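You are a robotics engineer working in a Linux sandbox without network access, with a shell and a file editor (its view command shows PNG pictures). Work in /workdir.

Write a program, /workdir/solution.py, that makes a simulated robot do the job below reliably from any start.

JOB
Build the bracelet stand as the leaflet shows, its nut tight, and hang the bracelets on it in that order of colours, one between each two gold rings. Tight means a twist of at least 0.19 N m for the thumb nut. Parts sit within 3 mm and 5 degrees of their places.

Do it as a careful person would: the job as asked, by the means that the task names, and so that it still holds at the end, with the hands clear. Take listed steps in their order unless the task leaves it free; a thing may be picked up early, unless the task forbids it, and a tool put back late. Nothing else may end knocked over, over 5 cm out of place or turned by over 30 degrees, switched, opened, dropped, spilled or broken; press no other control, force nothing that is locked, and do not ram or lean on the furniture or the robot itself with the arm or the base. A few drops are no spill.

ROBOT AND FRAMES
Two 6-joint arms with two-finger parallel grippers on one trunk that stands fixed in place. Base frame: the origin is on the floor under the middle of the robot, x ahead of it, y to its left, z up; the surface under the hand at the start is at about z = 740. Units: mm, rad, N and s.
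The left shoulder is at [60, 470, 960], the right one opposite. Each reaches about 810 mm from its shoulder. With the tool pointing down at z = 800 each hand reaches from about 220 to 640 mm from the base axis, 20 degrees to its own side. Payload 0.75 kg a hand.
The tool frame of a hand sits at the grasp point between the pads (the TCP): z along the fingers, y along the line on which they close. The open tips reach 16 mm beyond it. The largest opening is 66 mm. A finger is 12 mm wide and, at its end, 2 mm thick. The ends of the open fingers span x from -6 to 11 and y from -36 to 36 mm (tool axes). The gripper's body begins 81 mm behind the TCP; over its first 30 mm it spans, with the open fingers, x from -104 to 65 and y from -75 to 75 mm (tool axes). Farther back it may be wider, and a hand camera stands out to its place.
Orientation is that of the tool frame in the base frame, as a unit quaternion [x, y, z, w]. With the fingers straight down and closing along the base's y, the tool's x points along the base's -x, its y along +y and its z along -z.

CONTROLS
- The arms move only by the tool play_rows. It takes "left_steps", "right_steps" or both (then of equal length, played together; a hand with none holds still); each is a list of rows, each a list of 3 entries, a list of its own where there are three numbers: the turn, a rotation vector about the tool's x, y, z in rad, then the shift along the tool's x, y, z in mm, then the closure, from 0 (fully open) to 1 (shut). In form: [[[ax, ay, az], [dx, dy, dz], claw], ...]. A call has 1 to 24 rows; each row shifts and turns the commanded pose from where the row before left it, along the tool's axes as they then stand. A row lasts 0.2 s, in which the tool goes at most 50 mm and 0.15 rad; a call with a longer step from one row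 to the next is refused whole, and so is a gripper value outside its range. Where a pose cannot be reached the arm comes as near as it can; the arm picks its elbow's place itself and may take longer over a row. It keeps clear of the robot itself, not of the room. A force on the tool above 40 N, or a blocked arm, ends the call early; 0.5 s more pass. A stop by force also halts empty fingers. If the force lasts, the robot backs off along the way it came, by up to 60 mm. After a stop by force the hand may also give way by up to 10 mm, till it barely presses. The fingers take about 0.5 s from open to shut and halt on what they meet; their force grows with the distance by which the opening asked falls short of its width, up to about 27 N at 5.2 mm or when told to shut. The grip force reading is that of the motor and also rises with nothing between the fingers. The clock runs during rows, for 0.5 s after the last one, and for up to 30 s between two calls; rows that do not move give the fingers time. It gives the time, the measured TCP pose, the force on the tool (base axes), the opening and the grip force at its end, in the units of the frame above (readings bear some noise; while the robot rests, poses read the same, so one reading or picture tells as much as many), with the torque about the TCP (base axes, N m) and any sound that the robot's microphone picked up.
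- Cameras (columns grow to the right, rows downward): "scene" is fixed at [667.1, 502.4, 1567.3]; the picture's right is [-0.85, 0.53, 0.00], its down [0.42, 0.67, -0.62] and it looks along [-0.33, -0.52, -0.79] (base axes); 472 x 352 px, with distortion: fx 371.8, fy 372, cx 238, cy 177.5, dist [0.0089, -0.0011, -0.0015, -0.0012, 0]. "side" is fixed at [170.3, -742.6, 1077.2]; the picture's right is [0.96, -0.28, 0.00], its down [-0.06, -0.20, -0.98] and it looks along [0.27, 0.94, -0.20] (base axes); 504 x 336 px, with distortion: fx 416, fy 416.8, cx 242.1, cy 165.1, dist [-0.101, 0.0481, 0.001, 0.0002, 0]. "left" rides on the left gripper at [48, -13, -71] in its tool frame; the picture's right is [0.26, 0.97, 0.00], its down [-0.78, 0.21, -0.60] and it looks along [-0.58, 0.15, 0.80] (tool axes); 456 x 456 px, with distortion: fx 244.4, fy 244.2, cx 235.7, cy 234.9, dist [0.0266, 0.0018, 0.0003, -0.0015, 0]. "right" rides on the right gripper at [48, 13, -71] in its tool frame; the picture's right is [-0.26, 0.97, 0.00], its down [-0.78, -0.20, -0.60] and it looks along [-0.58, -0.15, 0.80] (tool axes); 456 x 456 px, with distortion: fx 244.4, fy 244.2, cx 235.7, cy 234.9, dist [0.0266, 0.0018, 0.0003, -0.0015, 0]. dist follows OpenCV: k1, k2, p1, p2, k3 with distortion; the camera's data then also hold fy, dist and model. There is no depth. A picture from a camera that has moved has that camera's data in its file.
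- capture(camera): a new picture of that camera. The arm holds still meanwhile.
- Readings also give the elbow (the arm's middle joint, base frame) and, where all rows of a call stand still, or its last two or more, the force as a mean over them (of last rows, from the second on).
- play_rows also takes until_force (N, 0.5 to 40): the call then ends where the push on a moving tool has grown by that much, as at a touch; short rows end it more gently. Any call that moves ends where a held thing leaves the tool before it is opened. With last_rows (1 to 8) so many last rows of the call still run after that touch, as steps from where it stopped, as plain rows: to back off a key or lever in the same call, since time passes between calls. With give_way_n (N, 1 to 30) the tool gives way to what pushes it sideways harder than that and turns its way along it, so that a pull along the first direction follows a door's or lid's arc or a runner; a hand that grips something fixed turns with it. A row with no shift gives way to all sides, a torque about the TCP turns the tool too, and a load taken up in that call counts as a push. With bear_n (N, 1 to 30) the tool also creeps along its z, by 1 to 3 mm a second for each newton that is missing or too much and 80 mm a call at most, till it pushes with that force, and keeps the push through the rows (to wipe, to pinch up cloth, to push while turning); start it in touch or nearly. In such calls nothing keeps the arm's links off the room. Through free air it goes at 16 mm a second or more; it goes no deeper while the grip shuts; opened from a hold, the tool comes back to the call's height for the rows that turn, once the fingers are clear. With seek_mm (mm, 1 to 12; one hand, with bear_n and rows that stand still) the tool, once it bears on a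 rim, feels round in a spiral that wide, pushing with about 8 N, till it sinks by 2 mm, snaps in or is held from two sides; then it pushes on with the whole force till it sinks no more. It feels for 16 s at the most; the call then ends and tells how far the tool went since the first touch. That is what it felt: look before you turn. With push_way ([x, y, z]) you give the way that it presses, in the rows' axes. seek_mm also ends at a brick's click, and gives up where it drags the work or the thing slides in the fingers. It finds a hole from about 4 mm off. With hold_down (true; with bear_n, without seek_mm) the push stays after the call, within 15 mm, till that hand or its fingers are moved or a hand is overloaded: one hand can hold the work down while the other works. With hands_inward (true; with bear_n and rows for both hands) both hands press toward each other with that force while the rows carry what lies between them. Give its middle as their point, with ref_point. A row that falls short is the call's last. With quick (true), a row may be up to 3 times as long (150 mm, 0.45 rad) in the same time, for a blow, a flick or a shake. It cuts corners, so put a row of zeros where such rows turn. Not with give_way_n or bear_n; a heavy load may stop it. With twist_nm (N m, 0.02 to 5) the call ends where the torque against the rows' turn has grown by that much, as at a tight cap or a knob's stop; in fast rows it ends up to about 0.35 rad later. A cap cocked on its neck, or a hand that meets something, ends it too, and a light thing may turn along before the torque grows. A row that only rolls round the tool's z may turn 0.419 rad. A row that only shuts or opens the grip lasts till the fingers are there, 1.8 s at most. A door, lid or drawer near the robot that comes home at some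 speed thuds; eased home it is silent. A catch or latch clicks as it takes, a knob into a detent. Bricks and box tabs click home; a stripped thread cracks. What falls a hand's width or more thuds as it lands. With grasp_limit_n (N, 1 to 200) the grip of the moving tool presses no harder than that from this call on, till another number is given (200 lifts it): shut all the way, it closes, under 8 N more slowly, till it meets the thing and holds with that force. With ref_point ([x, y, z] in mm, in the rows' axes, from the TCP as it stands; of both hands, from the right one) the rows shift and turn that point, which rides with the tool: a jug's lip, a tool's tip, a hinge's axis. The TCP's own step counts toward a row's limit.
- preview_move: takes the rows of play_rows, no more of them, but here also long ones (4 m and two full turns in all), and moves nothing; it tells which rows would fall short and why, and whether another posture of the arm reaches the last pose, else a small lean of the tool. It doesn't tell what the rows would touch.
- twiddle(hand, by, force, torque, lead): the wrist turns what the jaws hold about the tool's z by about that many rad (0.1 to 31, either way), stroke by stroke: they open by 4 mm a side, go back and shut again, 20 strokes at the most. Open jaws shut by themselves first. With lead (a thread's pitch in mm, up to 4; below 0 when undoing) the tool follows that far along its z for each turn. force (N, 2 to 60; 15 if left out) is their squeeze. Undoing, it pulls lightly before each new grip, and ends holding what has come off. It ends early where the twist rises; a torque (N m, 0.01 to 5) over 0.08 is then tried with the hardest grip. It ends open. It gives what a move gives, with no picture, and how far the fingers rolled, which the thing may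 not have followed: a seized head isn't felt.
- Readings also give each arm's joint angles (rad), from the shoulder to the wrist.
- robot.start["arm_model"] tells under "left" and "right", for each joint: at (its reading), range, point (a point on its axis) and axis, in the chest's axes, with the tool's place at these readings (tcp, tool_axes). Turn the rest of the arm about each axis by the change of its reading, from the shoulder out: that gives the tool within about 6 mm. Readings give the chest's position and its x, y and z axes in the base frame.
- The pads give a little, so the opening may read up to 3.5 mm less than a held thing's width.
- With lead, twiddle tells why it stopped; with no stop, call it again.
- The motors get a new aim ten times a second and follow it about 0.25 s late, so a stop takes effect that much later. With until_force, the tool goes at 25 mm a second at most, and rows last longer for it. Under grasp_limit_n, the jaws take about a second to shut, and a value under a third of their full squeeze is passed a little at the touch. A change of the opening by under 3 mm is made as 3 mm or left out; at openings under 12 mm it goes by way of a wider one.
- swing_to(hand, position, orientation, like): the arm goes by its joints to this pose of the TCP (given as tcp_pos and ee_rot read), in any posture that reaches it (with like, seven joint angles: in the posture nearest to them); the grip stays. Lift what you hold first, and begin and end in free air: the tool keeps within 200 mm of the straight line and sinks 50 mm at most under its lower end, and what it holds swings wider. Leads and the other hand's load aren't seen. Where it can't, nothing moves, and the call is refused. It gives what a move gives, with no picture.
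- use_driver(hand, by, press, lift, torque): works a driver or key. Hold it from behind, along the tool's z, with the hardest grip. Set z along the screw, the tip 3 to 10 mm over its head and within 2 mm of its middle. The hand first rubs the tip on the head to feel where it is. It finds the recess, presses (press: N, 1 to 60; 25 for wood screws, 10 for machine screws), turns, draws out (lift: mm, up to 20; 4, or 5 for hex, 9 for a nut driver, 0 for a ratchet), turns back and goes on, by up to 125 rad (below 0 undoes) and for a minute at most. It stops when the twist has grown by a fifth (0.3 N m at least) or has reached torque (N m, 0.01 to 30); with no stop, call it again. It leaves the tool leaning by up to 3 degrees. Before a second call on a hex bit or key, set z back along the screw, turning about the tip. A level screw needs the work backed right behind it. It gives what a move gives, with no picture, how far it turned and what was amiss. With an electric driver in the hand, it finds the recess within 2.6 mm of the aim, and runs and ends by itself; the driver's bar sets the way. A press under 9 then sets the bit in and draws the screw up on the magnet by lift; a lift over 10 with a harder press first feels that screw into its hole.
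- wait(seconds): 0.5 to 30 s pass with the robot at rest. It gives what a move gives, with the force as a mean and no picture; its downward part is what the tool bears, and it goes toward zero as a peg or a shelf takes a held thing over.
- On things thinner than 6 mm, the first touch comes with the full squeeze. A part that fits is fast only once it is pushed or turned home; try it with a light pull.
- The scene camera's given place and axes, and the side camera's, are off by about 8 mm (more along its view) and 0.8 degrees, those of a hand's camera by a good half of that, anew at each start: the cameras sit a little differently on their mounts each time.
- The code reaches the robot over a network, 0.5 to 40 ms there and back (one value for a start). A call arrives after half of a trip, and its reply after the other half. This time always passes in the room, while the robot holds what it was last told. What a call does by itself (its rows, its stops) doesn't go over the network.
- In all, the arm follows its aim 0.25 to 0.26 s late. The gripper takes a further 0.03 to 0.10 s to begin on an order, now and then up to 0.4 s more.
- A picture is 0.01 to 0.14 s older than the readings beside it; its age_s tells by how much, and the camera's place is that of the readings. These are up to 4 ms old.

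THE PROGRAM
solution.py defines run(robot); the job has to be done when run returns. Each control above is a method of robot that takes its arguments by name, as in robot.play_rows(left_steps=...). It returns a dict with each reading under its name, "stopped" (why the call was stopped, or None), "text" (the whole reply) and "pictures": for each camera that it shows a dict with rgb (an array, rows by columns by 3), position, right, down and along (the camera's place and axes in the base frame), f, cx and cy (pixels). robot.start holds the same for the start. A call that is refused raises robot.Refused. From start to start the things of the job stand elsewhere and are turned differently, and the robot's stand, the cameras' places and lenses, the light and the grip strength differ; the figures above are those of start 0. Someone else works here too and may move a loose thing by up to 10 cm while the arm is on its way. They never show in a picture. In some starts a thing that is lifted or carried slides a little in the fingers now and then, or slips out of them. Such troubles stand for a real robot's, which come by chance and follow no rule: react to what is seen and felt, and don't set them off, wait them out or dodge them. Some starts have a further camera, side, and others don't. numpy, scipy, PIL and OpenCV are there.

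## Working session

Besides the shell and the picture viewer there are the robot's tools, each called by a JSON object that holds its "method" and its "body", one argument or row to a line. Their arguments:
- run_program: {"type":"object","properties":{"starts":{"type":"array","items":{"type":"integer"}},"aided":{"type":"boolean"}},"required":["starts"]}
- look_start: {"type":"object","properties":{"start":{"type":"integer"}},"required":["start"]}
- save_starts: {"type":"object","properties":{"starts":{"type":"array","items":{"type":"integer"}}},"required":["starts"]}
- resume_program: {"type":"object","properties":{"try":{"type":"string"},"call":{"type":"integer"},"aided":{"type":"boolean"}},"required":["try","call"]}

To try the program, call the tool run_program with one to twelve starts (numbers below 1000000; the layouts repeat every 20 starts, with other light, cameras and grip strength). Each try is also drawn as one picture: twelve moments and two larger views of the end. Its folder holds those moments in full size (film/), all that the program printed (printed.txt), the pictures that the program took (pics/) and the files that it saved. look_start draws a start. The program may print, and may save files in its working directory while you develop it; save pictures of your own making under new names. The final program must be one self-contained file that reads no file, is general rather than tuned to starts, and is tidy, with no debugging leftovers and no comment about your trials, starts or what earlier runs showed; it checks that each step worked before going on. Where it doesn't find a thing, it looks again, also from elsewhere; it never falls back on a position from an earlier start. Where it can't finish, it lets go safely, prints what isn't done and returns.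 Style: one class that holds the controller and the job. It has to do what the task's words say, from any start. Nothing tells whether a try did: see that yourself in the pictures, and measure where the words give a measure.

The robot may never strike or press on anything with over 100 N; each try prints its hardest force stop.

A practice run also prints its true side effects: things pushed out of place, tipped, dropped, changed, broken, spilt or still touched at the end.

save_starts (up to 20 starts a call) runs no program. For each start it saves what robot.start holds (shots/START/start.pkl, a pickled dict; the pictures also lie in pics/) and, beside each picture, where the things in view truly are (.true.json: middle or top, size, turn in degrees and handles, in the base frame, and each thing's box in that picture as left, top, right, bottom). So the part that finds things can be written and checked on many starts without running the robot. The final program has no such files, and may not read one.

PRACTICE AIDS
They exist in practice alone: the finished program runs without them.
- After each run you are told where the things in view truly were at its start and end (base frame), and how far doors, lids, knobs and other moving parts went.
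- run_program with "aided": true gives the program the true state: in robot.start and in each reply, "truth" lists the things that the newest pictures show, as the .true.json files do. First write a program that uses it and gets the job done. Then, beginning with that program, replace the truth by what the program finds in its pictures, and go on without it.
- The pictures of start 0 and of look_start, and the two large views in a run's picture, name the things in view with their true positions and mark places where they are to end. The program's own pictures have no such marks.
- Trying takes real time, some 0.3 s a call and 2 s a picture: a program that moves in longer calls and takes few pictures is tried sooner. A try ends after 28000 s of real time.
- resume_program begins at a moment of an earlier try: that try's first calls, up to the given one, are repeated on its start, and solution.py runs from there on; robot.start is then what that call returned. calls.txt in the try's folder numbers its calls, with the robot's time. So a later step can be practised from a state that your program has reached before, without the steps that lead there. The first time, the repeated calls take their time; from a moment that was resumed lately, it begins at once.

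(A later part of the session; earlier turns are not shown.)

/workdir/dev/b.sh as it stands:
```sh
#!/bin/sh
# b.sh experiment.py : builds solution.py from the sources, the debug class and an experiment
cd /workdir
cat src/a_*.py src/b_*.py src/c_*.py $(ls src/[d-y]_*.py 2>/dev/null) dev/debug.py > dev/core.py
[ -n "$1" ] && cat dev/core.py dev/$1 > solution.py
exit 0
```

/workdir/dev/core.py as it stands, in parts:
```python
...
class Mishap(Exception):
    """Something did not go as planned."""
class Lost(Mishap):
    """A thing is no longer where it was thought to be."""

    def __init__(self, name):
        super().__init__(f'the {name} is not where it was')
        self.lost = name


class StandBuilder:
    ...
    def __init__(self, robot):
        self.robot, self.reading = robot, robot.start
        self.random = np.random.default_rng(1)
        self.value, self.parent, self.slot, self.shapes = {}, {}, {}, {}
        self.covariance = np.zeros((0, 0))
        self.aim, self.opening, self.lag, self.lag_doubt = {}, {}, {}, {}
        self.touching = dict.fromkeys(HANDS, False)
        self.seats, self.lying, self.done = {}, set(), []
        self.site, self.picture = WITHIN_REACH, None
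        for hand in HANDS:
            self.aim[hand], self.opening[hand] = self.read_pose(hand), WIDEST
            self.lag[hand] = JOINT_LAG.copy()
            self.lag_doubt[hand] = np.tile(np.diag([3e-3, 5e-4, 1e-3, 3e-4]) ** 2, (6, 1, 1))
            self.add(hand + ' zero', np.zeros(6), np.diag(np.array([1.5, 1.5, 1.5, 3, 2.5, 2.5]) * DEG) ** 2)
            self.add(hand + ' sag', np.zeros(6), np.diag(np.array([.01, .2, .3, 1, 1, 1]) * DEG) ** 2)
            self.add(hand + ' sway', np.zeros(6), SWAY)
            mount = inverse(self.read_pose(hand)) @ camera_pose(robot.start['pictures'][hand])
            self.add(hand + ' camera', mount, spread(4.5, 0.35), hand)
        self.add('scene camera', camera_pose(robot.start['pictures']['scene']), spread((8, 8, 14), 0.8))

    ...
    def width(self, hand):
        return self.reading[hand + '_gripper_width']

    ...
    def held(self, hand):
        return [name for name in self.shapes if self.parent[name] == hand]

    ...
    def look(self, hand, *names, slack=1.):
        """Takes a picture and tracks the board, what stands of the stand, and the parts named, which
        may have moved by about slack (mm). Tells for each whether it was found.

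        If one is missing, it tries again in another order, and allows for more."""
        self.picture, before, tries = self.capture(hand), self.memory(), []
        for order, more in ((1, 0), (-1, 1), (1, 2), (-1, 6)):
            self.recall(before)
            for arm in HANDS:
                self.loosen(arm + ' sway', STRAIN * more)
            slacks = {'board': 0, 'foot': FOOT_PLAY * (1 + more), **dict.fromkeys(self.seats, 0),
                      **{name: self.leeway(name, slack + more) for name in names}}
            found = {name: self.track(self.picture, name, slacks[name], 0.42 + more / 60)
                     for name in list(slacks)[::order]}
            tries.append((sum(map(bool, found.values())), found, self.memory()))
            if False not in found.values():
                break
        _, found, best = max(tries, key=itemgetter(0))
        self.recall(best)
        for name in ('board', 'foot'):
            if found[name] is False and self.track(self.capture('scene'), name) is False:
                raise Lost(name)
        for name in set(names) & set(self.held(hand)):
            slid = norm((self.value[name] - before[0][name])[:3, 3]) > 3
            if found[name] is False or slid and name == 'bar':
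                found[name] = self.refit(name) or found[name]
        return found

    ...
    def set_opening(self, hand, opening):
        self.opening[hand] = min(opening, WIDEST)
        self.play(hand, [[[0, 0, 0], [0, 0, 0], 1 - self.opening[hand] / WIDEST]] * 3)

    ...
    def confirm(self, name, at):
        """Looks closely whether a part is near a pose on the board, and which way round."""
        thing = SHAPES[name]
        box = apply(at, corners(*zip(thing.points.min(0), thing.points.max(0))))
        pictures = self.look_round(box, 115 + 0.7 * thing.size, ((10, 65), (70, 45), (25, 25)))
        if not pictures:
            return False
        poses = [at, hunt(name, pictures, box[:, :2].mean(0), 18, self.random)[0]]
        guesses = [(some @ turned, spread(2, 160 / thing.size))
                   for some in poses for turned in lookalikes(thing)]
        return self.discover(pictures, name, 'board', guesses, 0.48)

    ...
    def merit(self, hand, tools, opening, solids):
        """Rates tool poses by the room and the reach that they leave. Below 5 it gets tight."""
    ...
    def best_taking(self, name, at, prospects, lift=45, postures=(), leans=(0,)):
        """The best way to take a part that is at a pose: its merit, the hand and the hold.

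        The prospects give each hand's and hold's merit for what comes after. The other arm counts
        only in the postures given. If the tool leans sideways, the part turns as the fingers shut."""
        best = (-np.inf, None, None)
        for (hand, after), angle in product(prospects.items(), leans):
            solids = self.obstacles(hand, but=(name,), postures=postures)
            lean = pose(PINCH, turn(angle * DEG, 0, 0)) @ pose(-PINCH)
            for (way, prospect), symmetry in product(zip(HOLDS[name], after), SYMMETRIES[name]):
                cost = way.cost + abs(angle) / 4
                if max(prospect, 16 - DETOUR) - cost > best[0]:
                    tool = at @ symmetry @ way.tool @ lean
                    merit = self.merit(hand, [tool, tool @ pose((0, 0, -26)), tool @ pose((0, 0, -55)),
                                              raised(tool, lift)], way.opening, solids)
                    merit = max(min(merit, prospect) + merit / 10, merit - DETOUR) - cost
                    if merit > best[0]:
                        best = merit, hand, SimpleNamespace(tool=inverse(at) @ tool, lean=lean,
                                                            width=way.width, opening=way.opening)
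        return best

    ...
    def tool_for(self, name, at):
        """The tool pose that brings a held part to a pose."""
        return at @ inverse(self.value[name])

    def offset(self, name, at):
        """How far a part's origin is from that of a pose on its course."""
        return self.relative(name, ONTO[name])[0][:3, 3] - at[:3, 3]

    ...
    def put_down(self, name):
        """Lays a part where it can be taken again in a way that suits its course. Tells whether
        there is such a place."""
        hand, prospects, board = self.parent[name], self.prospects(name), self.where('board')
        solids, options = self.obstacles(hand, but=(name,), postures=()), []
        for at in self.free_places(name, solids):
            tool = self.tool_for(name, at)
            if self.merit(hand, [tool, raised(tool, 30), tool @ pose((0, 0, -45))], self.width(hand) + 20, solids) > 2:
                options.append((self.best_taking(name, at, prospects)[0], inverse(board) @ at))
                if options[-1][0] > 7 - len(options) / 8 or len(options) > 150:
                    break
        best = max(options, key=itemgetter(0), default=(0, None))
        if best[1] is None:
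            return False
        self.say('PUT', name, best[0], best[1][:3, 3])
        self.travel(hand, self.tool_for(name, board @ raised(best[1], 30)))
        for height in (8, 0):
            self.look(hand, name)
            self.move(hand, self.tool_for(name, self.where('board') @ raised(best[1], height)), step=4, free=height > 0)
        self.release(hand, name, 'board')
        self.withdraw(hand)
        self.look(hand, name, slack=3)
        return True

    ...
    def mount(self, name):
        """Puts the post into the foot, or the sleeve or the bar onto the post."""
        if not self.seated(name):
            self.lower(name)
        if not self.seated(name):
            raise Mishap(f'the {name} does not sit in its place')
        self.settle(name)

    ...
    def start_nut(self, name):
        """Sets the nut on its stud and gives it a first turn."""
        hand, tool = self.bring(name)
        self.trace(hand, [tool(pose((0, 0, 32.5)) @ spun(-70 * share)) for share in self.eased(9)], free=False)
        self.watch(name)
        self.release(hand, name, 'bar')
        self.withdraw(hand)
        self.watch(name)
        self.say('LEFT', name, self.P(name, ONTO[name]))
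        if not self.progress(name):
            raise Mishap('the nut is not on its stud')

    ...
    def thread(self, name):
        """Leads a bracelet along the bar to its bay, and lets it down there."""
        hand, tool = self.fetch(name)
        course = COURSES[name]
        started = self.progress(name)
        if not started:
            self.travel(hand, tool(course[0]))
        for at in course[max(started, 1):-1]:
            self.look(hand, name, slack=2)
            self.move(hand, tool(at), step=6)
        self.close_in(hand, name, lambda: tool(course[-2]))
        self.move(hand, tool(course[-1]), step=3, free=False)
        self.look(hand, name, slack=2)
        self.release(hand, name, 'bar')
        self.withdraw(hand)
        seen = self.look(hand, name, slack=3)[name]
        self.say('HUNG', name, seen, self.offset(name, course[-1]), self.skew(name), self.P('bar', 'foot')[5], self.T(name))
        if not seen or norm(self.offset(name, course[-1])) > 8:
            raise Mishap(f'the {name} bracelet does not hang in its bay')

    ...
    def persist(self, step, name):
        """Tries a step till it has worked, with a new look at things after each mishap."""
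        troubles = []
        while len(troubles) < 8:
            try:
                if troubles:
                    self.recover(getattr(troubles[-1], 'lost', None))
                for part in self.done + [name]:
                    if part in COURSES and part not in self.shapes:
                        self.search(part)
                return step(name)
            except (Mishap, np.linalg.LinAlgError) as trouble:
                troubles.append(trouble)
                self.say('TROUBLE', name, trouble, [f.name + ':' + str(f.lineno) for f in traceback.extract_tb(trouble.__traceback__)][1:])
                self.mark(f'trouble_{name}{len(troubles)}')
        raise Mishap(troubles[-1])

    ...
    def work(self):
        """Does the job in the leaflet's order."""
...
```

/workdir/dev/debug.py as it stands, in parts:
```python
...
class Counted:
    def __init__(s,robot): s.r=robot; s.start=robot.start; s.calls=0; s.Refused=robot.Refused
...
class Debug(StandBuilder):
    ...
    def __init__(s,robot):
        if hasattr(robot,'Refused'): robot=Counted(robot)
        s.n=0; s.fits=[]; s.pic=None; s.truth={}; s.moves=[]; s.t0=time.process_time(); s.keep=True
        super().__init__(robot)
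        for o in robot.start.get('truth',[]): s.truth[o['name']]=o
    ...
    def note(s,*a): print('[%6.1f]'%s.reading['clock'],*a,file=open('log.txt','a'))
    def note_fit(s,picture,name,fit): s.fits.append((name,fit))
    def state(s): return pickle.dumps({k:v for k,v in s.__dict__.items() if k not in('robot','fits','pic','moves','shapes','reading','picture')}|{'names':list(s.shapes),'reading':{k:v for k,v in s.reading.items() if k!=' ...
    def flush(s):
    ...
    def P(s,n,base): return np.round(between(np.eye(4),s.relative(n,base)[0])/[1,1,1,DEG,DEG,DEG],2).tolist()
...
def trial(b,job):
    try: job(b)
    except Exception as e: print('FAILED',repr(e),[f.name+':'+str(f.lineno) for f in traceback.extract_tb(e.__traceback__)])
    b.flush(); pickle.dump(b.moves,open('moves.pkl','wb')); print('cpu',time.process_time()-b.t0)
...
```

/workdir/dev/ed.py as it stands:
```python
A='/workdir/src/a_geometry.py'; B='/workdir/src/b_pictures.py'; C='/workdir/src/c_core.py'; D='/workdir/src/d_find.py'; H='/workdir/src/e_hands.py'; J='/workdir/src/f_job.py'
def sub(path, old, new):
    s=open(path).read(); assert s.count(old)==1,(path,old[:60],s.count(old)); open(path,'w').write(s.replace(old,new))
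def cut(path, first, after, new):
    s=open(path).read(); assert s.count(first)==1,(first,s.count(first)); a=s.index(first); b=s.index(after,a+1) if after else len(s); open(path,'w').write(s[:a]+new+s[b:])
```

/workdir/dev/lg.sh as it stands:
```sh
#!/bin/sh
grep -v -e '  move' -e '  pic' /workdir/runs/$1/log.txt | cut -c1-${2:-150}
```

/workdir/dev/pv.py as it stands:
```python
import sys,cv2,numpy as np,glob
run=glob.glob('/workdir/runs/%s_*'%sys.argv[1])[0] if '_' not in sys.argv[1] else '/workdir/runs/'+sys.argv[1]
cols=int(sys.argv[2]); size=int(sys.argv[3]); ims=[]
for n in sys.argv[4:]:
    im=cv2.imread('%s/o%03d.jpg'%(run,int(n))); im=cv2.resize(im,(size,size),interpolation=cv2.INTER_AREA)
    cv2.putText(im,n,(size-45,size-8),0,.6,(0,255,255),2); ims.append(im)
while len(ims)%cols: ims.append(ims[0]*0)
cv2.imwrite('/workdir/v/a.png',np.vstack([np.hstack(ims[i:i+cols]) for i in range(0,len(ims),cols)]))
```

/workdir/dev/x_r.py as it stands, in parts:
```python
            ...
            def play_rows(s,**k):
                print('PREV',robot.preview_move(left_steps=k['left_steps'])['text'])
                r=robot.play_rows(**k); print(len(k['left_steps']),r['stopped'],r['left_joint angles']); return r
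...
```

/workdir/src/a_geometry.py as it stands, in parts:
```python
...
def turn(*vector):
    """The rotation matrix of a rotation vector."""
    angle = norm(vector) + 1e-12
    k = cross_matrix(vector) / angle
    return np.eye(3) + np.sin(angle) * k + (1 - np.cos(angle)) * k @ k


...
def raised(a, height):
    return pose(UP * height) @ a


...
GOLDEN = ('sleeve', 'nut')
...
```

View /workdir/v/a.png

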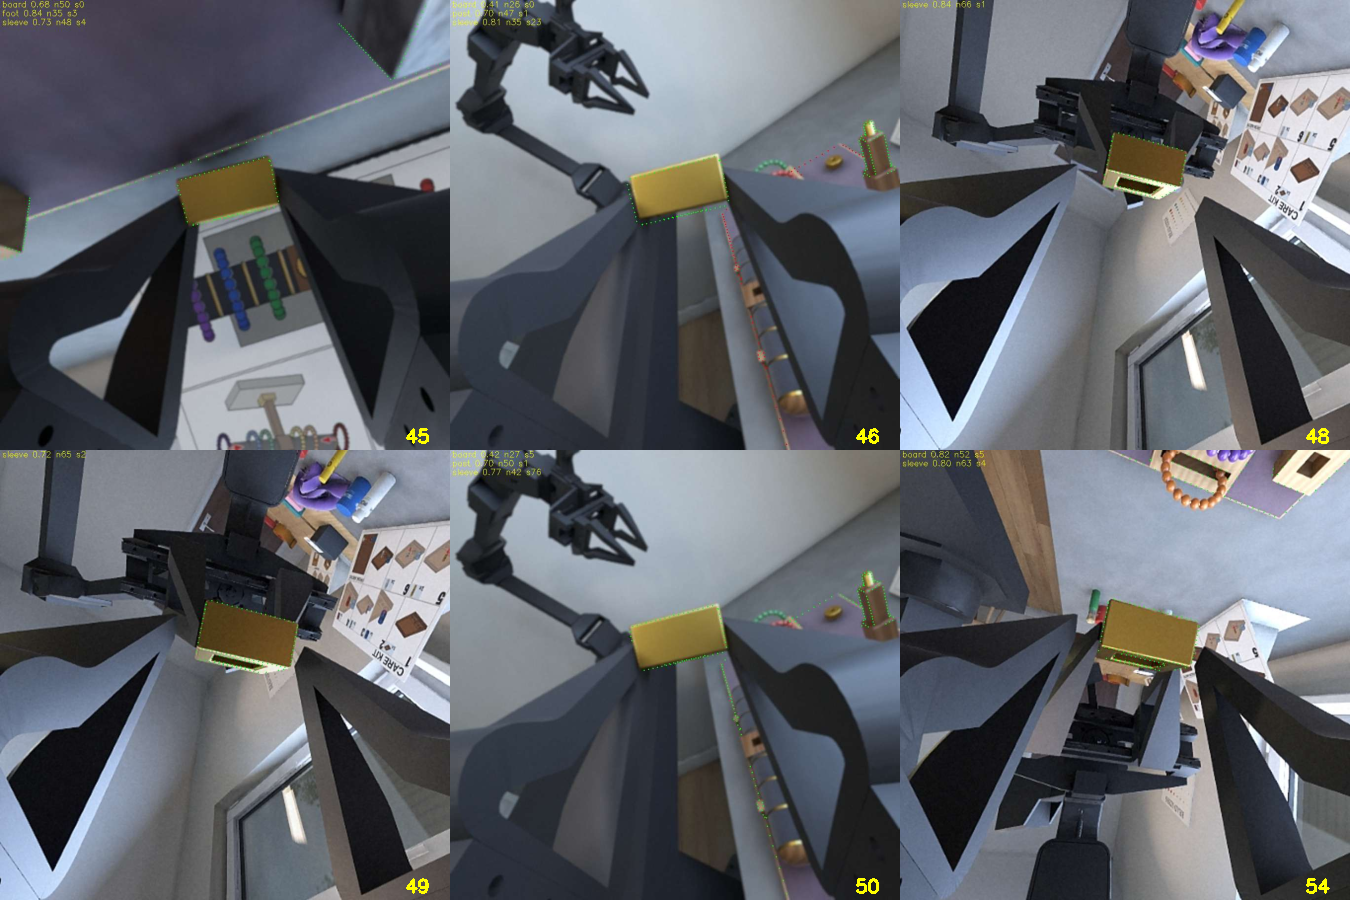

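```bash
cd /workdir; sh dev/lg.sh 039_start46 130 | grep "sleeve" | sed -n 3,9p; for s in 41 48 50; do sh dev/lg.sh 041_start$s 150 | grep "FOUND\|PICK sleeve\|PICK nut\|PUT" | grep -v "NOT F" | tail -n +4 | cut -c1-110; echo; done
```

```text
[ 162.2] PICK sleeve right -16.7 [ 3.1  6.  -7.3] [151.93, -116.73, 3.06, 0.94, 29.36, -2.43]
[ 186.2] TURN sleeve right 5.1 width 44.1 yaw 0
[ 210.9] HOVER sleeve [-0.99, -0.34, 146.05, -0.12, 0.05, 0.09]
[ 216.1] PECK sleeve [-0.32, -0.3, 137.7, 0.03, 0.19, -0.09]
[ 229.2] SEAT sleeve [0.24, 0.23, 28.61, 0.79, -0.41, 0.13]
[ 235.3] LEFT sleeve [0.05, 0.01, 28.12, 0.64, 0.24, -0.94]
[ 235.3] MARK sleeve2 call 155
[ 199.6] FOUND sleeve [-163.96, 6.23, -5.95, 165.82, 63.09, 5.03] [(6.63, [0.64, 0.78, 0.66], [-164.0, 6.0, -5
[ 244.3] FOUND sleeve [-165.35, 7.51, -2.41, 0.61, 0.82, 41.31] [(4.94, [0.41, 0.59, 0.54], [-165.0, 8.0, -3.0
[ 244.3] PICK sleeve right -0.2 [ 7.8 -0.4 -6.3] [-165.35, 7.51, -2.41, 0.61, 0.82, 41.31]
[ 430.1] FOUND nut [96.74, 209.53, 8.1, 0.06, 0.06, 1.66] [(1.64, [0.53], [92.0, 216.0, 8.0], [0.0, 0.0, 1.0])
[ 430.1] PICK nut left 6.9 [ 0.3 -7.4 -6.7] [96.74, 209.53, 8.1, 0.06, 0.06, 1.66]

[ 114.8] FOUND sleeve [139.93, 308.28, 1.53, 5.03, 30.26, 147.76] [(2.56, [0.73], [139.0, 306.0, 3.0], [0.0, 0
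[ 114.8] PICK sleeve left 11.7 [ 2.7  4.1 -8.7] [139.93, 308.28, 1.53, 5.03, 30.26, 147.76]
[ 288.0] FOUND nut [100.48, 224.79, 8.06, 0.09, 0.07, -3.12] [(1.58, [0.52], [101.0, 231.0, 8.0], [0.0, 0.0, 1
[ 288.0] PICK nut left 12.7 [-0.5 -7.4 -6.7] [100.48, 224.79, 8.06, 0.09, 0.07, -3.12]

[ 119.1] FOUND sleeve [88.12, -165.4, 7.98, 0.04, 0.07, 15.08] [(1.35, [0.49], [83.0, -165.0, 8.0], [0.0, 0.0,
[ 119.1] PICK sleeve right -8.7 [-1.9  6.7 -7.2] [88.12, -165.4, 7.98, 0.04, 0.07, 15.08]
[ 144.7] PUT sleeve 10.487907920758733 [-119.9 -217.     8. ]
[ 176.9] FOUND sleeve [-119.37, -216.43, 7.84, -0.01, 0.08, -98.06] [(1.37, [0.48], [-110.0, -216.0, 8.0], [0.
[ 176.9] PICK sleeve right 9.4 [ 1.1  7.8 -6.2] [-119.37, -216.43, 7.84, -0.01, 0.08, -98.06]
[ 352.3] FOUND nut [107.49, 209.86, 8.09, 0.08, 0.1, -2.02] [(1.39, [0.46], [101.0, 216.0, 8.0], [0.0, 0.0, 1.
[ 352.3] PICK nut left 12.8 [-0.2 -7.4 -6.7] [107.49, 209.86, 8.09, 0.08, 0.1, -2.02]
```

```bash
cd /workdir; grep -A32 "LEFT post" runs/041_start41/log.txt | grep -v "  move" | cut -c1-210
```

```text
[ 163.2] LEFT post [-0.42, 0.27, -20.9, -0.06, -0.15, -0.12]
[ 163.2] MARK post call 73
[ 176.4]   pic 36 left  board:0.76/123/6,6 foot:0.72/38/5,5 post:0.65/38/2,2
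[ 176.4] NOT FOUND sleeve  [(1.21, [0.41], [-165.0, 9.0, -4.0], [0.0, 0.0, 1.0]), (1.2, [0.41], [-165.0, 9.0, -4.0], [0.0, 0.0, 1.0])]
[ 182.0]   pic 37 left  board:0.62/113/2,2 foot:0.89/49/1,1 post:0.77/31/1,1
[ 188.9]   pic 38 left  board:0.64/159/4,4 foot:0.86/73/1,1 post:0.69/37/3,3
[ 193.6]   pic 39 left  board:0.69/142/2,2 foot:0.89/81/0,0 post:0.69/23/3,3
[ 199.6] FOUND sleeve [-163.96, 6.23, -5.95, 165.82, 63.09, 5.03] [(6.63, [0.64, 0.78, 0.66], [-164.0, 6.0, -5.0], [0.0, -0.1, -1.0]), (6.63, [0.64, 0.78, 0.66], [-164.0, 6.0, -6.0], [0.0, -0.1, -1.0])]
[ 225.3]   pic 40 left  board:0.70/60/2,2 foot:0.75/55/4,4 post:0.86/53/0,0
[ 230.0]   pic 41 left  board:0.59/124/7,7 foot:0.89/18/0,0
[ 236.3]   pic 42 left  board:0.68/48/1,1 post:0.63/25/5,5
[ 244.3] FOUND sleeve [-165.35, 7.51, -2.41, 0.61, 0.82, 41.31] [(4.94, [0.41, 0.59, 0.54], [-165.0, 8.0, -3.0], [-0.0, -0.0, 1.0]), (4.94, [0.41, 0.59, 0.54], [-165.0, 8.0, -3.0], [-0.0, -0.0, 1.0])]
[ 244.3] PICK sleeve right -0.2 [ 7.8 -0.4 -6.3] [-165.35, 7.51, -2.41, 0.61, 0.82, 41.31]
[ 265.6]   pic 43 right board:0.75/58/1,1 post:0.84/32/0,0 sleeve:0.76/65/2,2
[ 268.4]   pic 44 right board:0.85/71/1,1 post:0.85/31/1,1 sleeve:0.74/75/1,1
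[ 271.7]   pic 45 right board:0.92/32/2,2 post:0.76/50/1,1 sleeve:0.68/71/1,1
[ 273.4]   pic 46 right board:0.96/41/0,0 post:0.83/54/1,1 sleeve:0.79/68/5,5
[ 277.4]   pic 47 right board:0.60/71/1,1 post:0.76/33/1,1 sleeve:0.77/67/2,2
[ 277.4] TURN sleeve right 6.7 width 44.1 yaw 0
```

```bash
cd /workdir; python dev/pv.py 041_start41 4 340 36 40 41 42
```

```text
(no output)
```

View /workdir/v/a.png

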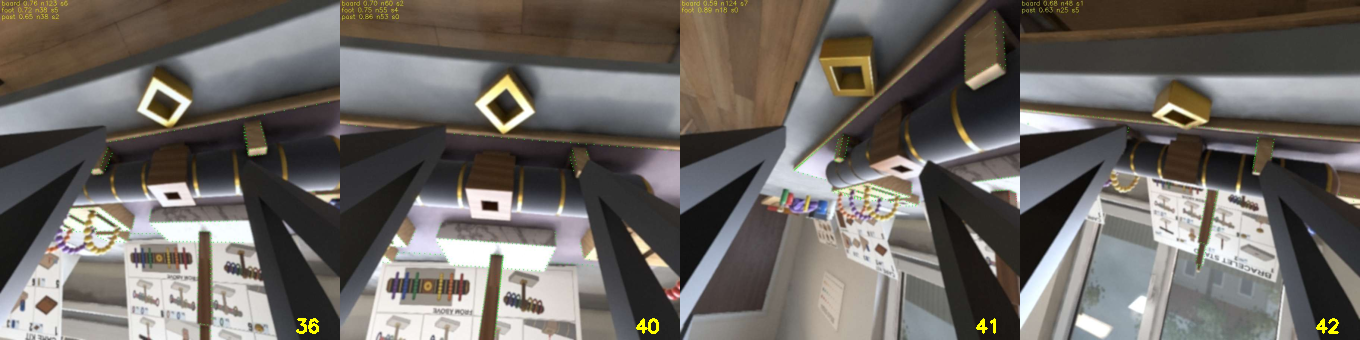

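```bash
cd /workdir; python - <<'E'
exec(open('/workdir/dev/ed.py').read())
sub(H,"""            tool = self.tool_for(name, at)
            if self.merit(""","""            tool = self.tool_for(name, raised(at, 2.5))
            if self.merit(""")
sub(H,"""                    if merit > best[0]:
                        best = merit, hand, Simple""","""                    if merit > best[0] and self.merit(hand, [tool], way.width, solids) > -np.inf:
                        best = merit, hand, Simple""")
sub(H,"cost = way.cost + abs(angle) / 4\n","cost = way.cost + abs(angle) / 4 + 4 * len(self.troubles[1:]) * self.random.random()\n")
sub(H,"""        only in the postures given. If the tool leans sideways, the part turns as the fingers shut.\"\"\"""","""        only in the postures given. If the tool leans sideways, the part turns as the fingers shut.
        After several mishaps, chance has a say, so that other holds get their turn.\"\"\"""")
s=open(J).read().replace("        troubles = []","        self.troubles = []")
import re
s=re.sub(r'(?<![.\w])troubles','self.troubles',s); open(J,'w').write(s)
sub(C,"self.seats, self.lying, self.done = {}, set(), []","self.seats, self.lying, self.done, self.troubles = {}, set(), [], []")
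sub(D,"guesses, 0.48)","guesses, 0.42 if name in GOLDEN else 0.48)")
E
cat > dev/x_clumsy.py <<'E'
class Clumsy(Debug):
    cap=3000
    def follow(s,hand,path,**o):
        for name in s.held(hand):
            if name in s.plan:
                s.plan[name]-=len(path)
                if s.plan[name]<0:
                    k=max(1,len(path)+s.plan.pop(name)); super().follow(hand,path[:k],**o)
                    print('DROP',name,np.round(s.P(name,'board')[:3])); s.say('DROP',name,s.P(name,'board'))
                    s.robot.play_rows(**{hand+'_steps':[[[0,0,0],[0,0,0],1-min(s.width(hand)+12,66)/66]]*5})
                    s.set_opening(hand,0); path=path[k:] or path[-1:]
        return super().follow(hand,path,**o)
    def persist(s,step,name):
        if not s.plan: raise SystemError('enough')
        super().persist(step,name)
    def say(s,*a):
        s.note(*a)
        if a[0]=='TROUBLE': print('[%d]'%s.reading['clock'],a[2],a[3][-3:])
PLANS=[('sleeve','nut'),('sleeve','bar'),('post','sleeve'),('nut','green','yellow'),('post','bar')]
def run(robot):
    b=Clumsy(robot); r=np.random.default_rng(int(abs(robot.start['left_tcp_pos'][0])*10)+SEED)
    b.plan={n:int(r.integers(3,60)) for n in PLANS[r.integers(len(PLANS))]}; print(b.plan)
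    trial(b,lambda b:b.work())
SEED=0
E
sed -i "s/    except Exception as e: print('FAILED',repr(e),\[/    except SystemError: print('enough')\n    except Exception as e: print('FAILED',repr(e),[/" dev/debug.py; sh dev/b.sh x_clumsy.py; cd runs; rm -rf 041_*/pics 041_start4[18]/p[0-9]*.pkl 041_start50/p[0-9]*.pkl 041_*/o*.jpg 039_start4[16]/p[0-9]*.pkl 039_start50/p[0-9]*.pkl 039*/o*.jpg 040*/o*.jpg; du -sh .
```

```text
307M	.
```

{"method": "run_program", "body": {
  "starts": [0,1,2,3,6,7,9,10],
  "aided": true
}}

```text
start 0: the program ran to its end; ended at 232 s after 97 calls; force stops 0; side effects: none; picture: runs/042_start0/film.png
truly, at the start (base frame, mm): square post middle [538.0, -175.0, 846.0], turned -90.0 degrees; square sleeve middle [461.0, 324.0, 760.0], turned 131.0 degrees; velvet bar middle [330.0, 35.0, 780.0], turned -90.0 degrees; bead bracelet middle [427.0, 230.0, 792.0], turned -171.0 degrees; bead bracelet middle [427.0, -210.0, 792.0], turned -171.0 degrees; bead bracelet middle [427.0, -110.0, 792.0], turned -171.0 degrees; bead bracelet middle [427.0, 280.0, 792.0], turned -171.0 degrees; bead bracelet middle [427.0, 180.0, 792.0], turned -171.0 degrees; bead bracelet middle [427.0, -160.0, 792.0], turned -171.0 degrees; thumb nut middle [535.0, 260.0, 760.0], turned 90.0 degrees; bracelet board middle [435.0, 35.0, 761.0], turned -90.0 degrees; marble foot middle [495.0, 35.0, 765.0], turned -90.0 degrees; bracelet stand leaflet middle [714.0, -20.0, 873.0], turned -85.0 degrees
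truly, at the end (base frame, mm): square post middle [496.0, 33.0, 851.0], turned -90.0 degrees; square sleeve middle [495.0, 34.0, 786.0], turned -180.0 degrees; velvet bar middle [330.0, 35.0, 780.0], turned -90.0 degrees; bead bracelet middle [427.0, 230.0, 792.0], turned -100.0 degrees; bead bracelet middle [427.0, -210.0, 792.0], turned -100.0 degrees; bead bracelet middle [427.0, -110.0, 792.0], turned -100.0 degrees; bead bracelet middle [427.0, 280.0, 792.0], turned -100.0 degrees; bead bracelet middle [427.0, 180.0, 792.0], turned -100.0 degrees; bead bracelet middle [427.0, -160.0, 792.0], turned -100.0 degrees; thumb nut middle [535.0, 260.0, 760.0], turned 90.0 degrees; marble foot middle [495.0, 35.0, 765.0], turned -90.0 degrees; bracelet board middle [435.0, 35.0, 761.0], turned -90.0 degrees; bracelet stand leaflet middle [714.0, -20.0, 873.0], turned -85.0 degrees; oil vial middle [445.0, -645.0, 774.0], turned -90.0 degrees
{'sleeve': 52, 'bar': 24}
DROP sleeve [ 66.   2. 265.]
[232] the sleeve is not where it was ['play:2139', 'play:1110', 'check_grips:1119']
FAILED PicklingError("Can't pickle <class '<run_path>.Lost'>: import of module '<run_path>' failed") ['trial:2175', '<lambda>:2212', 'work:2075', 'persist:2204', 'persist:2050', 'mark:2110', 'state:2122']
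cpu 64.57452870499999

start 1: the program ran to its end; ended at 96 s after 46 calls; force stops 0; side effects: none; picture: runs/042_start1/film.png
truly, at the start (base frame, mm): square post middle [638.0, -175.0, 846.0], turned -90.0 degrees; square sleeve middle [370.0, 42.0, 748.0], turned 132.0 degrees; velvet bar middle [430.0, 35.0, 780.0], turned -90.0 degrees; bead bracelet middle [527.0, 230.0, 792.0], turned -178.0 degrees; bead bracelet middle [527.0, -210.0, 792.0], turned -178.0 degrees; bead bracelet middle [527.0, -110.0, 792.0], turned -178.0 degrees; bead bracelet middle [527.0, 280.0, 792.0], turned -178.0 degrees; bead bracelet middle [527.0, 180.0, 792.0], turned -178.0 degrees; bead bracelet middle [527.0, -160.0, 792.0], turned -178.0 degrees; thumb nut middle [631.0, 245.0, 760.0], turned -30.0 degrees; bracelet board middle [535.0, 35.0, 761.0], turned -90.0 degrees; marble foot middle [595.0, 35.0, 765.0], turned -90.0 degrees
truly, at the end (base frame, mm): square post middle [614.0, 54.0, 864.0], turned -90.0 degrees; square sleeve middle [370.0, 42.0, 748.0], turned 132.0 degrees; velvet bar middle [430.0, 35.0, 780.0], turned -90.0 degrees; bead bracelet middle [527.0, 230.0, 792.0], turned -169.0 degrees; bead bracelet middle [527.0, -210.0, 792.0], turned -169.0 degrees; bead bracelet middle [527.0, -110.0, 792.0], turned -169.0 degrees; bead bracelet middle [527.0, 280.0, 792.0], turned -169.0 degrees; bead bracelet middle [527.0, 180.0, 792.0], turned -169.0 degrees; bead bracelet middle [527.0, -160.0, 792.0], turned -169.0 degrees; thumb nut middle [631.0, 245.0, 760.0], turned -30.0 degrees; marble foot middle [595.0, 35.0, 765.0], turned -90.0 degrees; bracelet board middle [535.0, 35.0, 761.0], turned -90.0 degrees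; bracelet stand leaflet middle [825.0, -3.0, 873.0], turned -84.0 degrees
{'post': 37, 'bar': 56}
DROP post [58. -0. 27.]
[96] the post is not where it was ['play:2139', 'play:1110', 'check_grips:1119']
FAILED PicklingError("Can't pickle <class '<run_path>.Lost'>: import of module '<run_path>' failed") ['trial:2175', '<lambda>:2212', 'work:2075', 'persist:2204', 'persist:2050', 'mark:2110', 'state:2122']
cpu 17.629500827999998

start 2: the program ran to its end; ended at 185 s after 123 calls; force stops 0; side effects: none; picture: runs/042_start2/film.png
truly, at the start (base frame, mm): square post middle [538.0, -175.0, 846.0], turned -90.0 degrees; square sleeve middle [390.0, 336.0, 756.0], turned -38.0 degrees; velvet bar middle [330.0, 35.0, 780.0], turned -90.0 degrees; bead bracelet middle [427.0, 230.0, 792.0], turned -173.0 degrees; bead bracelet middle [427.0, -210.0, 792.0], turned -173.0 degrees; bead bracelet middle [427.0, -110.0, 792.0], turned -173.0 degrees; bead bracelet middle [427.0, 280.0, 792.0], turned -173.0 degrees; bead bracelet middle [427.0, 180.0, 792.0], turned -173.0 degrees; bead bracelet middle [427.0, -160.0, 792.0], turned -173.0 degrees; thumb nut middle [550.0, 249.0, 760.0], turned 124.0 degrees; bracelet board middle [435.0, 35.0, 761.0], turned -90.0 degrees; marble foot middle [495.0, 35.0, 765.0], turned -90.0 degrees; bracelet stand leaflet middle [721.0, -33.0, 873.0], turned -82.0 degrees
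truly, at the end (base frame, mm): square post middle [495.0, 35.0, 850.0], turned -90.0 degrees; square sleeve middle [390.0, 337.0, 756.0], turned -38.0 degrees; velvet bar middle [330.0, 35.0, 780.0], turned -90.0 degrees; bead bracelet middle [427.0, 229.0, 792.0], turned 90.0 degrees; bead bracelet middle [427.0, -209.0, 792.0], turned -90.0 degrees; bead bracelet middle [427.0, -109.0, 792.0], turned -90.0 degrees; bead bracelet middle [427.0, 279.0, 792.0], turned 90.0 degrees; bead bracelet middle [427.0, 181.0, 792.0], turned -90.0 degrees; bead bracelet middle [427.0, -159.0, 792.0], turned -90.0 degrees; thumb nut middle [550.0, 249.0, 760.0], turned 124.0 degrees; marble foot middle [496.0, 35.0, 765.0], turned -90.0 degrees; bracelet board middle [435.0, 35.0, 761.0], turned -90.0 degrees; bracelet stand leaflet middle [721.0, -33.0, 873.0], turned -82.0 degrees
{'post': 28, 'bar': 45}
DROP post [61. -1. 43.]
[184] the post does not sit in its place ['mount:1829']
FAILED PicklingError("Can't pickle <class '<run_path>.Mishap'>: import of module '<run_path>' failed") ['trial:2175', '<lambda>:2212', 'work:2075', 'persist:2204', 'persist:2050', 'mark:2110', 'state:2122']
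cpu 45.689239754

start 3: the program ran to its end; ended at 432 s after 231 calls; force stops 0; side effects: none; picture: runs/042_start3/film.png
truly, at the start (base frame, mm): square post middle [538.0, -175.0, 846.0], turned -90.0 degrees; square sleeve middle [521.0, 312.0, 760.0], turned 178.0 degrees; velvet bar middle [330.0, 35.0, 780.0], turned -90.0 degrees; bead bracelet middle [427.0, 230.0, 792.0], turned -172.0 degrees; bead bracelet middle [427.0, -210.0, 792.0], turned -172.0 degrees; bead bracelet middle [427.0, -110.0, 792.0], turned -172.0 degrees; bead bracelet middle [427.0, 280.0, 792.0], turned -172.0 degrees; bead bracelet middle [427.0, 180.0, 792.0], turned -172.0 degrees; bead bracelet middle [427.0, -160.0, 792.0], turned -172.0 degrees; thumb nut middle [535.0, 260.0, 760.0], turned 90.0 degrees; bracelet board middle [435.0, 35.0, 761.0], turned -90.0 degrees; marble foot middle [495.0, 35.0, 765.0], turned -90.0 degrees; bracelet stand leaflet middle [712.0, -48.0, 873.0], turned -84.0 degrees
truly, at the end (base frame, mm): square post middle [495.0, 35.0, 850.0], turned -90.0 degrees; square sleeve middle [495.0, 35.0, 786.0], turned -90.0 degrees; velvet bar middle [496.0, 35.0, 913.0], turned -90.0 degrees; bead bracelet middle [427.0, 231.0, 792.0], turned -90.0 degrees; bead bracelet middle [427.0, -209.0, 792.0], turned -90.0 degrees; bead bracelet middle [427.0, -109.0, 792.0], turned -90.0 degrees; bead bracelet middle [427.0, 281.0, 792.0], turned -90.0 degrees; bead bracelet middle [427.0, 181.0, 792.0], turned -90.0 degrees; bead bracelet middle [427.0, -159.0, 792.0], turned -90.0 degrees; thumb nut middle [507.0, 43.0, 945.0], turned 145.0 degrees; marble foot middle [495.0, 35.0, 765.0], turned -90.0 degrees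; bracelet board middle [435.0, 35.0, 761.0], turned -90.0 degrees; bracelet stand leaflet middle [712.0, -48.0, 873.0], turned -84.0 degrees
{'nut': 43, 'green': 36, 'yellow': 34}
DROP nut [ 66.   5. 229.]
[432] the nut is not where it was ['play:2139', 'play:1110', 'check_grips:1119']
FAILED PicklingError("Can't pickle <class '<run_path>.Lost'>: import of module '<run_path>' failed") ['trial:2175', '<lambda>:2212', 'work:2075', 'persist:2204', 'persist:2050', 'mark:2110', 'state:2122']
cpu 111.948239901

start 6: the program ran to its end; ended at 162 s after 77 calls; force stops 0; side effects: none; picture: runs/042_start6/film.png
truly, at the start (base frame, mm): square post middle [538.0, -125.0, 846.0], turned -90.0 degrees; square sleeve middle [586.0, -31.0, 755.0], turned -93.0 degrees; velvet bar middle [330.0, 85.0, 780.0], turned -90.0 degrees; bead bracelet middle [427.0, 280.0, 792.0], turned 179.0 degrees; bead bracelet middle [427.0, -160.0, 792.0], turned 179.0 degrees; bead bracelet middle [427.0, -60.0, 792.0], turned 179.0 degrees; bead bracelet middle [427.0, 330.0, 792.0], turned 179.0 degrees; bead bracelet middle [427.0, 230.0, 792.0], turned 179.0 degrees; bead bracelet middle [427.0, -110.0, 792.0], turned 179.0 degrees; thumb nut middle [535.0, 310.0, 760.0], turned 90.0 degrees; bracelet board middle [435.0, 85.0, 761.0], turned -90.0 degrees; marble foot middle [495.0, 85.0, 765.0], turned -90.0 degrees; bracelet stand leaflet middle [719.0, 97.0, 873.0], turned -90.0 degrees
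truly, at the end (base frame, mm): square post middle [495.0, 85.0, 850.0], turned 0.0 degrees; square sleeve middle [599.0, -28.0, 756.0], turned -79.0 degrees; velvet bar middle [330.0, 85.0, 780.0], turned -90.0 degrees; bead bracelet middle [427.0, 280.0, 792.0], turned 164.0 degrees; bead bracelet middle [427.0, -160.0, 792.0], turned 164.0 degrees; bead bracelet middle [427.0, -60.0, 792.0], turned 164.0 degrees; bead bracelet middle [427.0, 330.0, 792.0], turned 164.0 degrees; bead bracelet middle [427.0, 230.0, 792.0], turned 164.0 degrees; bead bracelet middle [427.0, -110.0, 792.0], turned 164.0 degrees; thumb nut middle [535.0, 310.0, 760.0], turned 90.0 degrees; marble foot middle [495.0, 85.0, 765.0], turned -90.0 degrees; bracelet stand leaflet middle [719.0, 97.0, 873.0], turned -90.0 degrees; bracelet board middle [435.0, 85.0, 761.0], turned -90.0 degrees
{'sleeve': 8, 'bar': 17}
DROP sleeve [ 152. -120.   52.]
[162] the sleeve is not where it was ['play:2139', 'play:1110', 'check_grips:1119']
FAILED PicklingError("Can't pickle <class '<run_path>.Lost'>: import of module '<run_path>' failed") ['trial:2175', '<lambda>:2212', 'work:2075', 'persist:2204', 'persist:2050', 'mark:2110', 'state:2122']
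cpu 47.322586465

start 7: the program ran to its end; ended at 179 s after 89 calls; force stops 0; side effects: none; picture: runs/042_start7/film.png
truly, at the start (base frame, mm): square post middle [588.0, -125.0, 846.0], turned -90.0 degrees; square sleeve middle [634.0, 311.0, 756.0], turned -90.0 degrees; velvet bar middle [380.0, 85.0, 780.0], turned -90.0 degrees; bead bracelet middle [477.0, 280.0, 792.0], turned -173.0 degrees; bead bracelet middle [477.0, -160.0, 792.0], turned -173.0 degrees; bead bracelet middle [477.0, -60.0, 792.0], turned -173.0 degrees; bead bracelet middle [477.0, 330.0, 792.0], turned -173.0 degrees; bead bracelet middle [477.0, 230.0, 792.0], turned -173.0 degrees; bead bracelet middle [477.0, -110.0, 792.0], turned -173.0 degrees; thumb nut middle [578.0, 330.0, 760.0], turned 36.0 degrees; bracelet board middle [485.0, 85.0, 761.0], turned -90.0 degrees; marble foot middle [545.0, 85.0, 765.0], turned -90.0 degrees; bracelet stand leaflet middle [774.0, 140.0, 873.0], turned -91.0 degrees
truly, at the end (base frame, mm): square post middle [545.0, 85.0, 850.0], turned -90.0 degrees; square sleeve middle [387.0, 328.0, 760.0], turned -163.0 degrees; velvet bar middle [380.0, 85.0, 780.0], turned -90.0 degrees; bead bracelet middle [477.0, 280.0, 792.0], turned -90.0 degrees; bead bracelet middle [477.0, -160.0, 792.0], turned -90.0 degrees; bead bracelet middle [477.0, -60.0, 792.0], turned -90.0 degrees; bead bracelet middle [477.0, 330.0, 792.0], turned -90.0 degrees; bead bracelet middle [477.0, 230.0, 792.0], turned -90.0 degrees; bead bracelet middle [477.0, -110.0, 792.0], turned -90.0 degrees; thumb nut middle [578.0, 330.0, 760.0], turned 36.0 degrees; bracelet board middle [485.0, 85.0, 761.0], turned -90.0 degrees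; marble foot middle [545.0, 85.0, 765.0], turned -90.0 degrees; oil vial middle [495.0, -595.0, 774.0], turned -90.0 degrees; bracelet stand leaflet middle [774.0, 140.0, 873.0], turned -91.0 degrees
{'post': 28, 'sleeve': 56}
DROP post [ 64. -16.  48.]
DROP sleeve [-98. 242.  22.]
[178] the sleeve is not where it was ['play:2139', 'play:1110', 'check_grips:1119']
FAILED PicklingError("Can't pickle <class '<run_path>.Lost'>: import of module '<run_path>' failed") ['trial:2175', '<lambda>:2212', 'work:2075', 'persist:2204', 'persist:2050', 'mark:2110', 'state:2122']
cpu 44.067152743

start 9: the program ran to its end; ended at 348 s after 200 calls; force stops 0; side effects: none; picture: runs/042_start9/film.png
truly, at the start (base frame, mm): square post middle [588.0, -175.0, 846.0], turned -90.0 degrees; square sleeve middle [463.0, 138.0, 760.0], turned 78.0 degrees; velvet bar middle [380.0, 35.0, 780.0], turned -90.0 degrees; bead bracelet middle [477.0, 230.0, 792.0], turned -175.0 degrees; bead bracelet middle [477.0, -210.0, 792.0], turned -175.0 degrees; bead bracelet middle [477.0, -110.0, 792.0], turned -175.0 degrees; bead bracelet middle [477.0, 280.0, 792.0], turned -175.0 degrees; bead bracelet middle [477.0, 180.0, 792.0], turned -175.0 degrees; bead bracelet middle [477.0, -160.0, 792.0], turned -175.0 degrees; thumb nut middle [572.0, 267.0, 760.0], turned -85.0 degrees; bracelet board middle [485.0, 35.0, 761.0], turned -90.0 degrees; marble foot middle [545.0, 35.0, 765.0], turned -90.0 degrees; bracelet stand leaflet middle [771.0, 33.0, 873.0], turned -93.0 degrees
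truly, at the end (base frame, mm): square post middle [545.0, 35.0, 850.0], turned -90.0 degrees; square sleeve middle [545.0, 35.0, 786.0], turned 0.0 degrees; velvet bar middle [545.0, 35.0, 913.0], turned -91.0 degrees; bead bracelet middle [477.0, 231.0, 792.0], turned -90.0 degrees; bead bracelet middle [477.0, -209.0, 792.0], turned -90.0 degrees; bead bracelet middle [477.0, -109.0, 792.0], turned -90.0 degrees; bead bracelet middle [477.0, 281.0, 792.0], turned -90.0 degrees; bead bracelet middle [477.0, 181.0, 792.0], turned -90.0 degrees; bead bracelet middle [477.0, -159.0, 792.0], turned -90.0 degrees; thumb nut middle [572.0, 267.0, 760.0], turned -85.0 degrees; marble foot middle [545.0, 35.0, 765.0], turned -90.0 degrees; bracelet board middle [485.0, 35.0, 761.0], turned -90.0 degrees; bracelet stand leaflet middle [771.0, 33.0, 873.0], turned -93.0 degrees
{'post': 46, 'bar': 51}
DROP post [61. -0. 25.]
DROP bar [ 59.   1. 197.]
[348] the bar is not where it was ['play:2139', 'play:1110', 'check_grips:1119']
FAILED PicklingError("Can't pickle <class '<run_path>.Lost'>: import of module '<run_path>' failed") ['trial:2175', '<lambda>:2212', 'work:2075', 'persist:2204', 'persist:2050', 'mark:2110', 'state:2122']
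cpu 74.111768712

start 10: the program ran to its end; ended at 194 s after 110 calls; force stops 0; side effects: none; picture: runs/042_start10/film.png
truly, at the start (base frame, mm): square post middle [538.0, -175.0, 846.0], turned -90.0 degrees; square sleeve middle [523.0, -130.0, 760.0], turned -167.0 degrees; velvet bar middle [330.0, 35.0, 780.0], turned -90.0 degrees; bead bracelet middle [427.0, 230.0, 792.0], turned -90.0 degrees; bead bracelet middle [427.0, -210.0, 792.0], turned -91.0 degrees; bead bracelet middle [427.0, -110.0, 792.0], turned -91.0 degrees; bead bracelet middle [427.0, 280.0, 792.0], turned -90.0 degrees; bead bracelet middle [427.0, 180.0, 792.0], turned -90.0 degrees; bead bracelet middle [427.0, -160.0, 792.0], turned -91.0 degrees; thumb nut middle [543.0, 244.0, 760.0], turned 48.0 degrees; bracelet board middle [435.0, 35.0, 761.0], turned -90.0 degrees; marble foot middle [495.0, 35.0, 765.0], turned -90.0 degrees; bracelet stand leaflet middle [732.0, 46.0, 873.0], turned -99.0 degrees
truly, at the end (base frame, mm): square post middle [495.0, 35.0, 850.0], turned -90.0 degrees; square sleeve middle [515.0, -130.0, 760.0], turned -166.0 degrees; velvet bar middle [330.0, 35.0, 780.0], turned -90.0 degrees; bead bracelet middle [427.0, 231.0, 792.0], turned -90.0 degrees; bead bracelet middle [427.0, -209.0, 792.0], turned -90.0 degrees; bead bracelet middle [427.0, -109.0, 792.0], turned -90.0 degrees; bead bracelet middle [427.0, 281.0, 792.0], turned -90.0 degrees; bead bracelet middle [427.0, 181.0, 792.0], turned -90.0 degrees; bead bracelet middle [427.0, -159.0, 792.0], turned -90.0 degrees; thumb nut middle [543.0, 244.0, 760.0], turned 48.0 degrees; marble foot middle [495.0, 35.0, 765.0], turned -90.0 degrees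; bracelet board middle [435.0, 35.0, 761.0], turned -90.0 degrees; bracelet stand leaflet middle [732.0, 46.0, 873.0], turned -99.0 degrees
{'post': 22, 'sleeve': 19}
DROP post [ 75. -41.  47.]
DROP sleeve [  80. -167.  101.]
[194] the sleeve is not where it was ['play:2139', 'play:1110', 'check_grips:1119']
FAILED PicklingError("Can't pickle <class '<run_path>.Lost'>: import of module '<run_path>' failed") ['trial:2175', '<lambda>:2212', 'work:2075', 'persist:2204', 'persist:2050', 'mark:2110', 'state:2122']
cpu 53.388590281
```

```bash
cd /workdir; sh dev/lg.sh 042_start2 100 | grep -v MARK | sed -n '/DROP/,$p' | head -16; python - <<'E'
exec(open('/workdir/dev/ed.py').read())
sub(C,"""    def __init__(self, name):
        super().__init__(f'the {name} is not where it was')""","""    def __init__(self, name):
        super().__init__(f'the {name} is not where it should be')""")
sub(C,'"""A thing is no longer where it was thought to be."""','"""A thing is not where it should be, and has to be looked for."""')
sub(J,"raise Mishap(f'the {name} does not sit in its place')","raise Lost(name)")
sub(J,"raise Mishap('the nut is not on its stud')","raise Lost(name)")
sub(J,"""        if not seen or norm(self.offset(name, course[-1])) > 8:
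""","""        if not seen:
            raise Lost(name)
        if norm(self.offset(name, course[-1])) > 8:
""")
sub('/workdir/dev/debug.py',"'reading','picture')}|{","'reading','picture')}|{'troubles':[],")
E
sh dev/b.sh x_clumsy.py; rm -rf runs/042*/pics runs/042*/p[0-9]*.pkl runs/042*/o*.jpg
```

```text
[  86.8] DROP post [61.38, -0.99, 43.45, 0.17, -0.11, 0.33]
[  95.4] HOVER post [0.78, 0.49, 16.64, -0.85, 1.03, -0.25]
[ 100.8] PECK post [0.86, -0.0, 6.01, -1.74, 2.06, -0.24]
[ 106.7] HOVER post [-0.13, 0.79, 4.42, -0.08, 0.25, -0.06]
[ 112.1] PECK post [0.16, 2.46, 3.82, -0.22, -0.12, -0.32]
[ 117.8] HOVER post [-0.83, 0.1, 1.72, -0.28, -0.91, 0.53]
[ 123.3] PECK post [0.24, 2.39, 0.31, 0.12, 0.09, -0.3]
[ 129.2] HOVER post [-0.36, -0.08, 0.58, -0.24, -0.64, 0.29]
[ 134.7] PECK post [0.18, -0.05, -2.13, 0.15, -0.05, -0.28]
[ 139.7] HOVER post [0.08, -0.38, 3.07, -0.23, -0.24, 0.09]
[ 145.0] PECK post [0.4, 0.47, -2.16, 0.14, 0.13, -0.42]
[ 159.7] HOVER post [-0.42, -0.59, 1.82, 0.21, 0.18, 0.12]
[ 165.0] PECK post [0.21, -0.18, -5.63, 0.9, 0.08, -0.3]
[ 168.0] SEAT post [1.0, 1.22, -6.08, -0.85, 1.07, -0.31]
[ 171.6] SEAT post [0.77, 0.38, -9.22, -1.32, 1.48, -0.48]
[ 174.7] SEAT post [-1.04, 0.28, -12.65, -1.44, 1.6, -0.26]
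```

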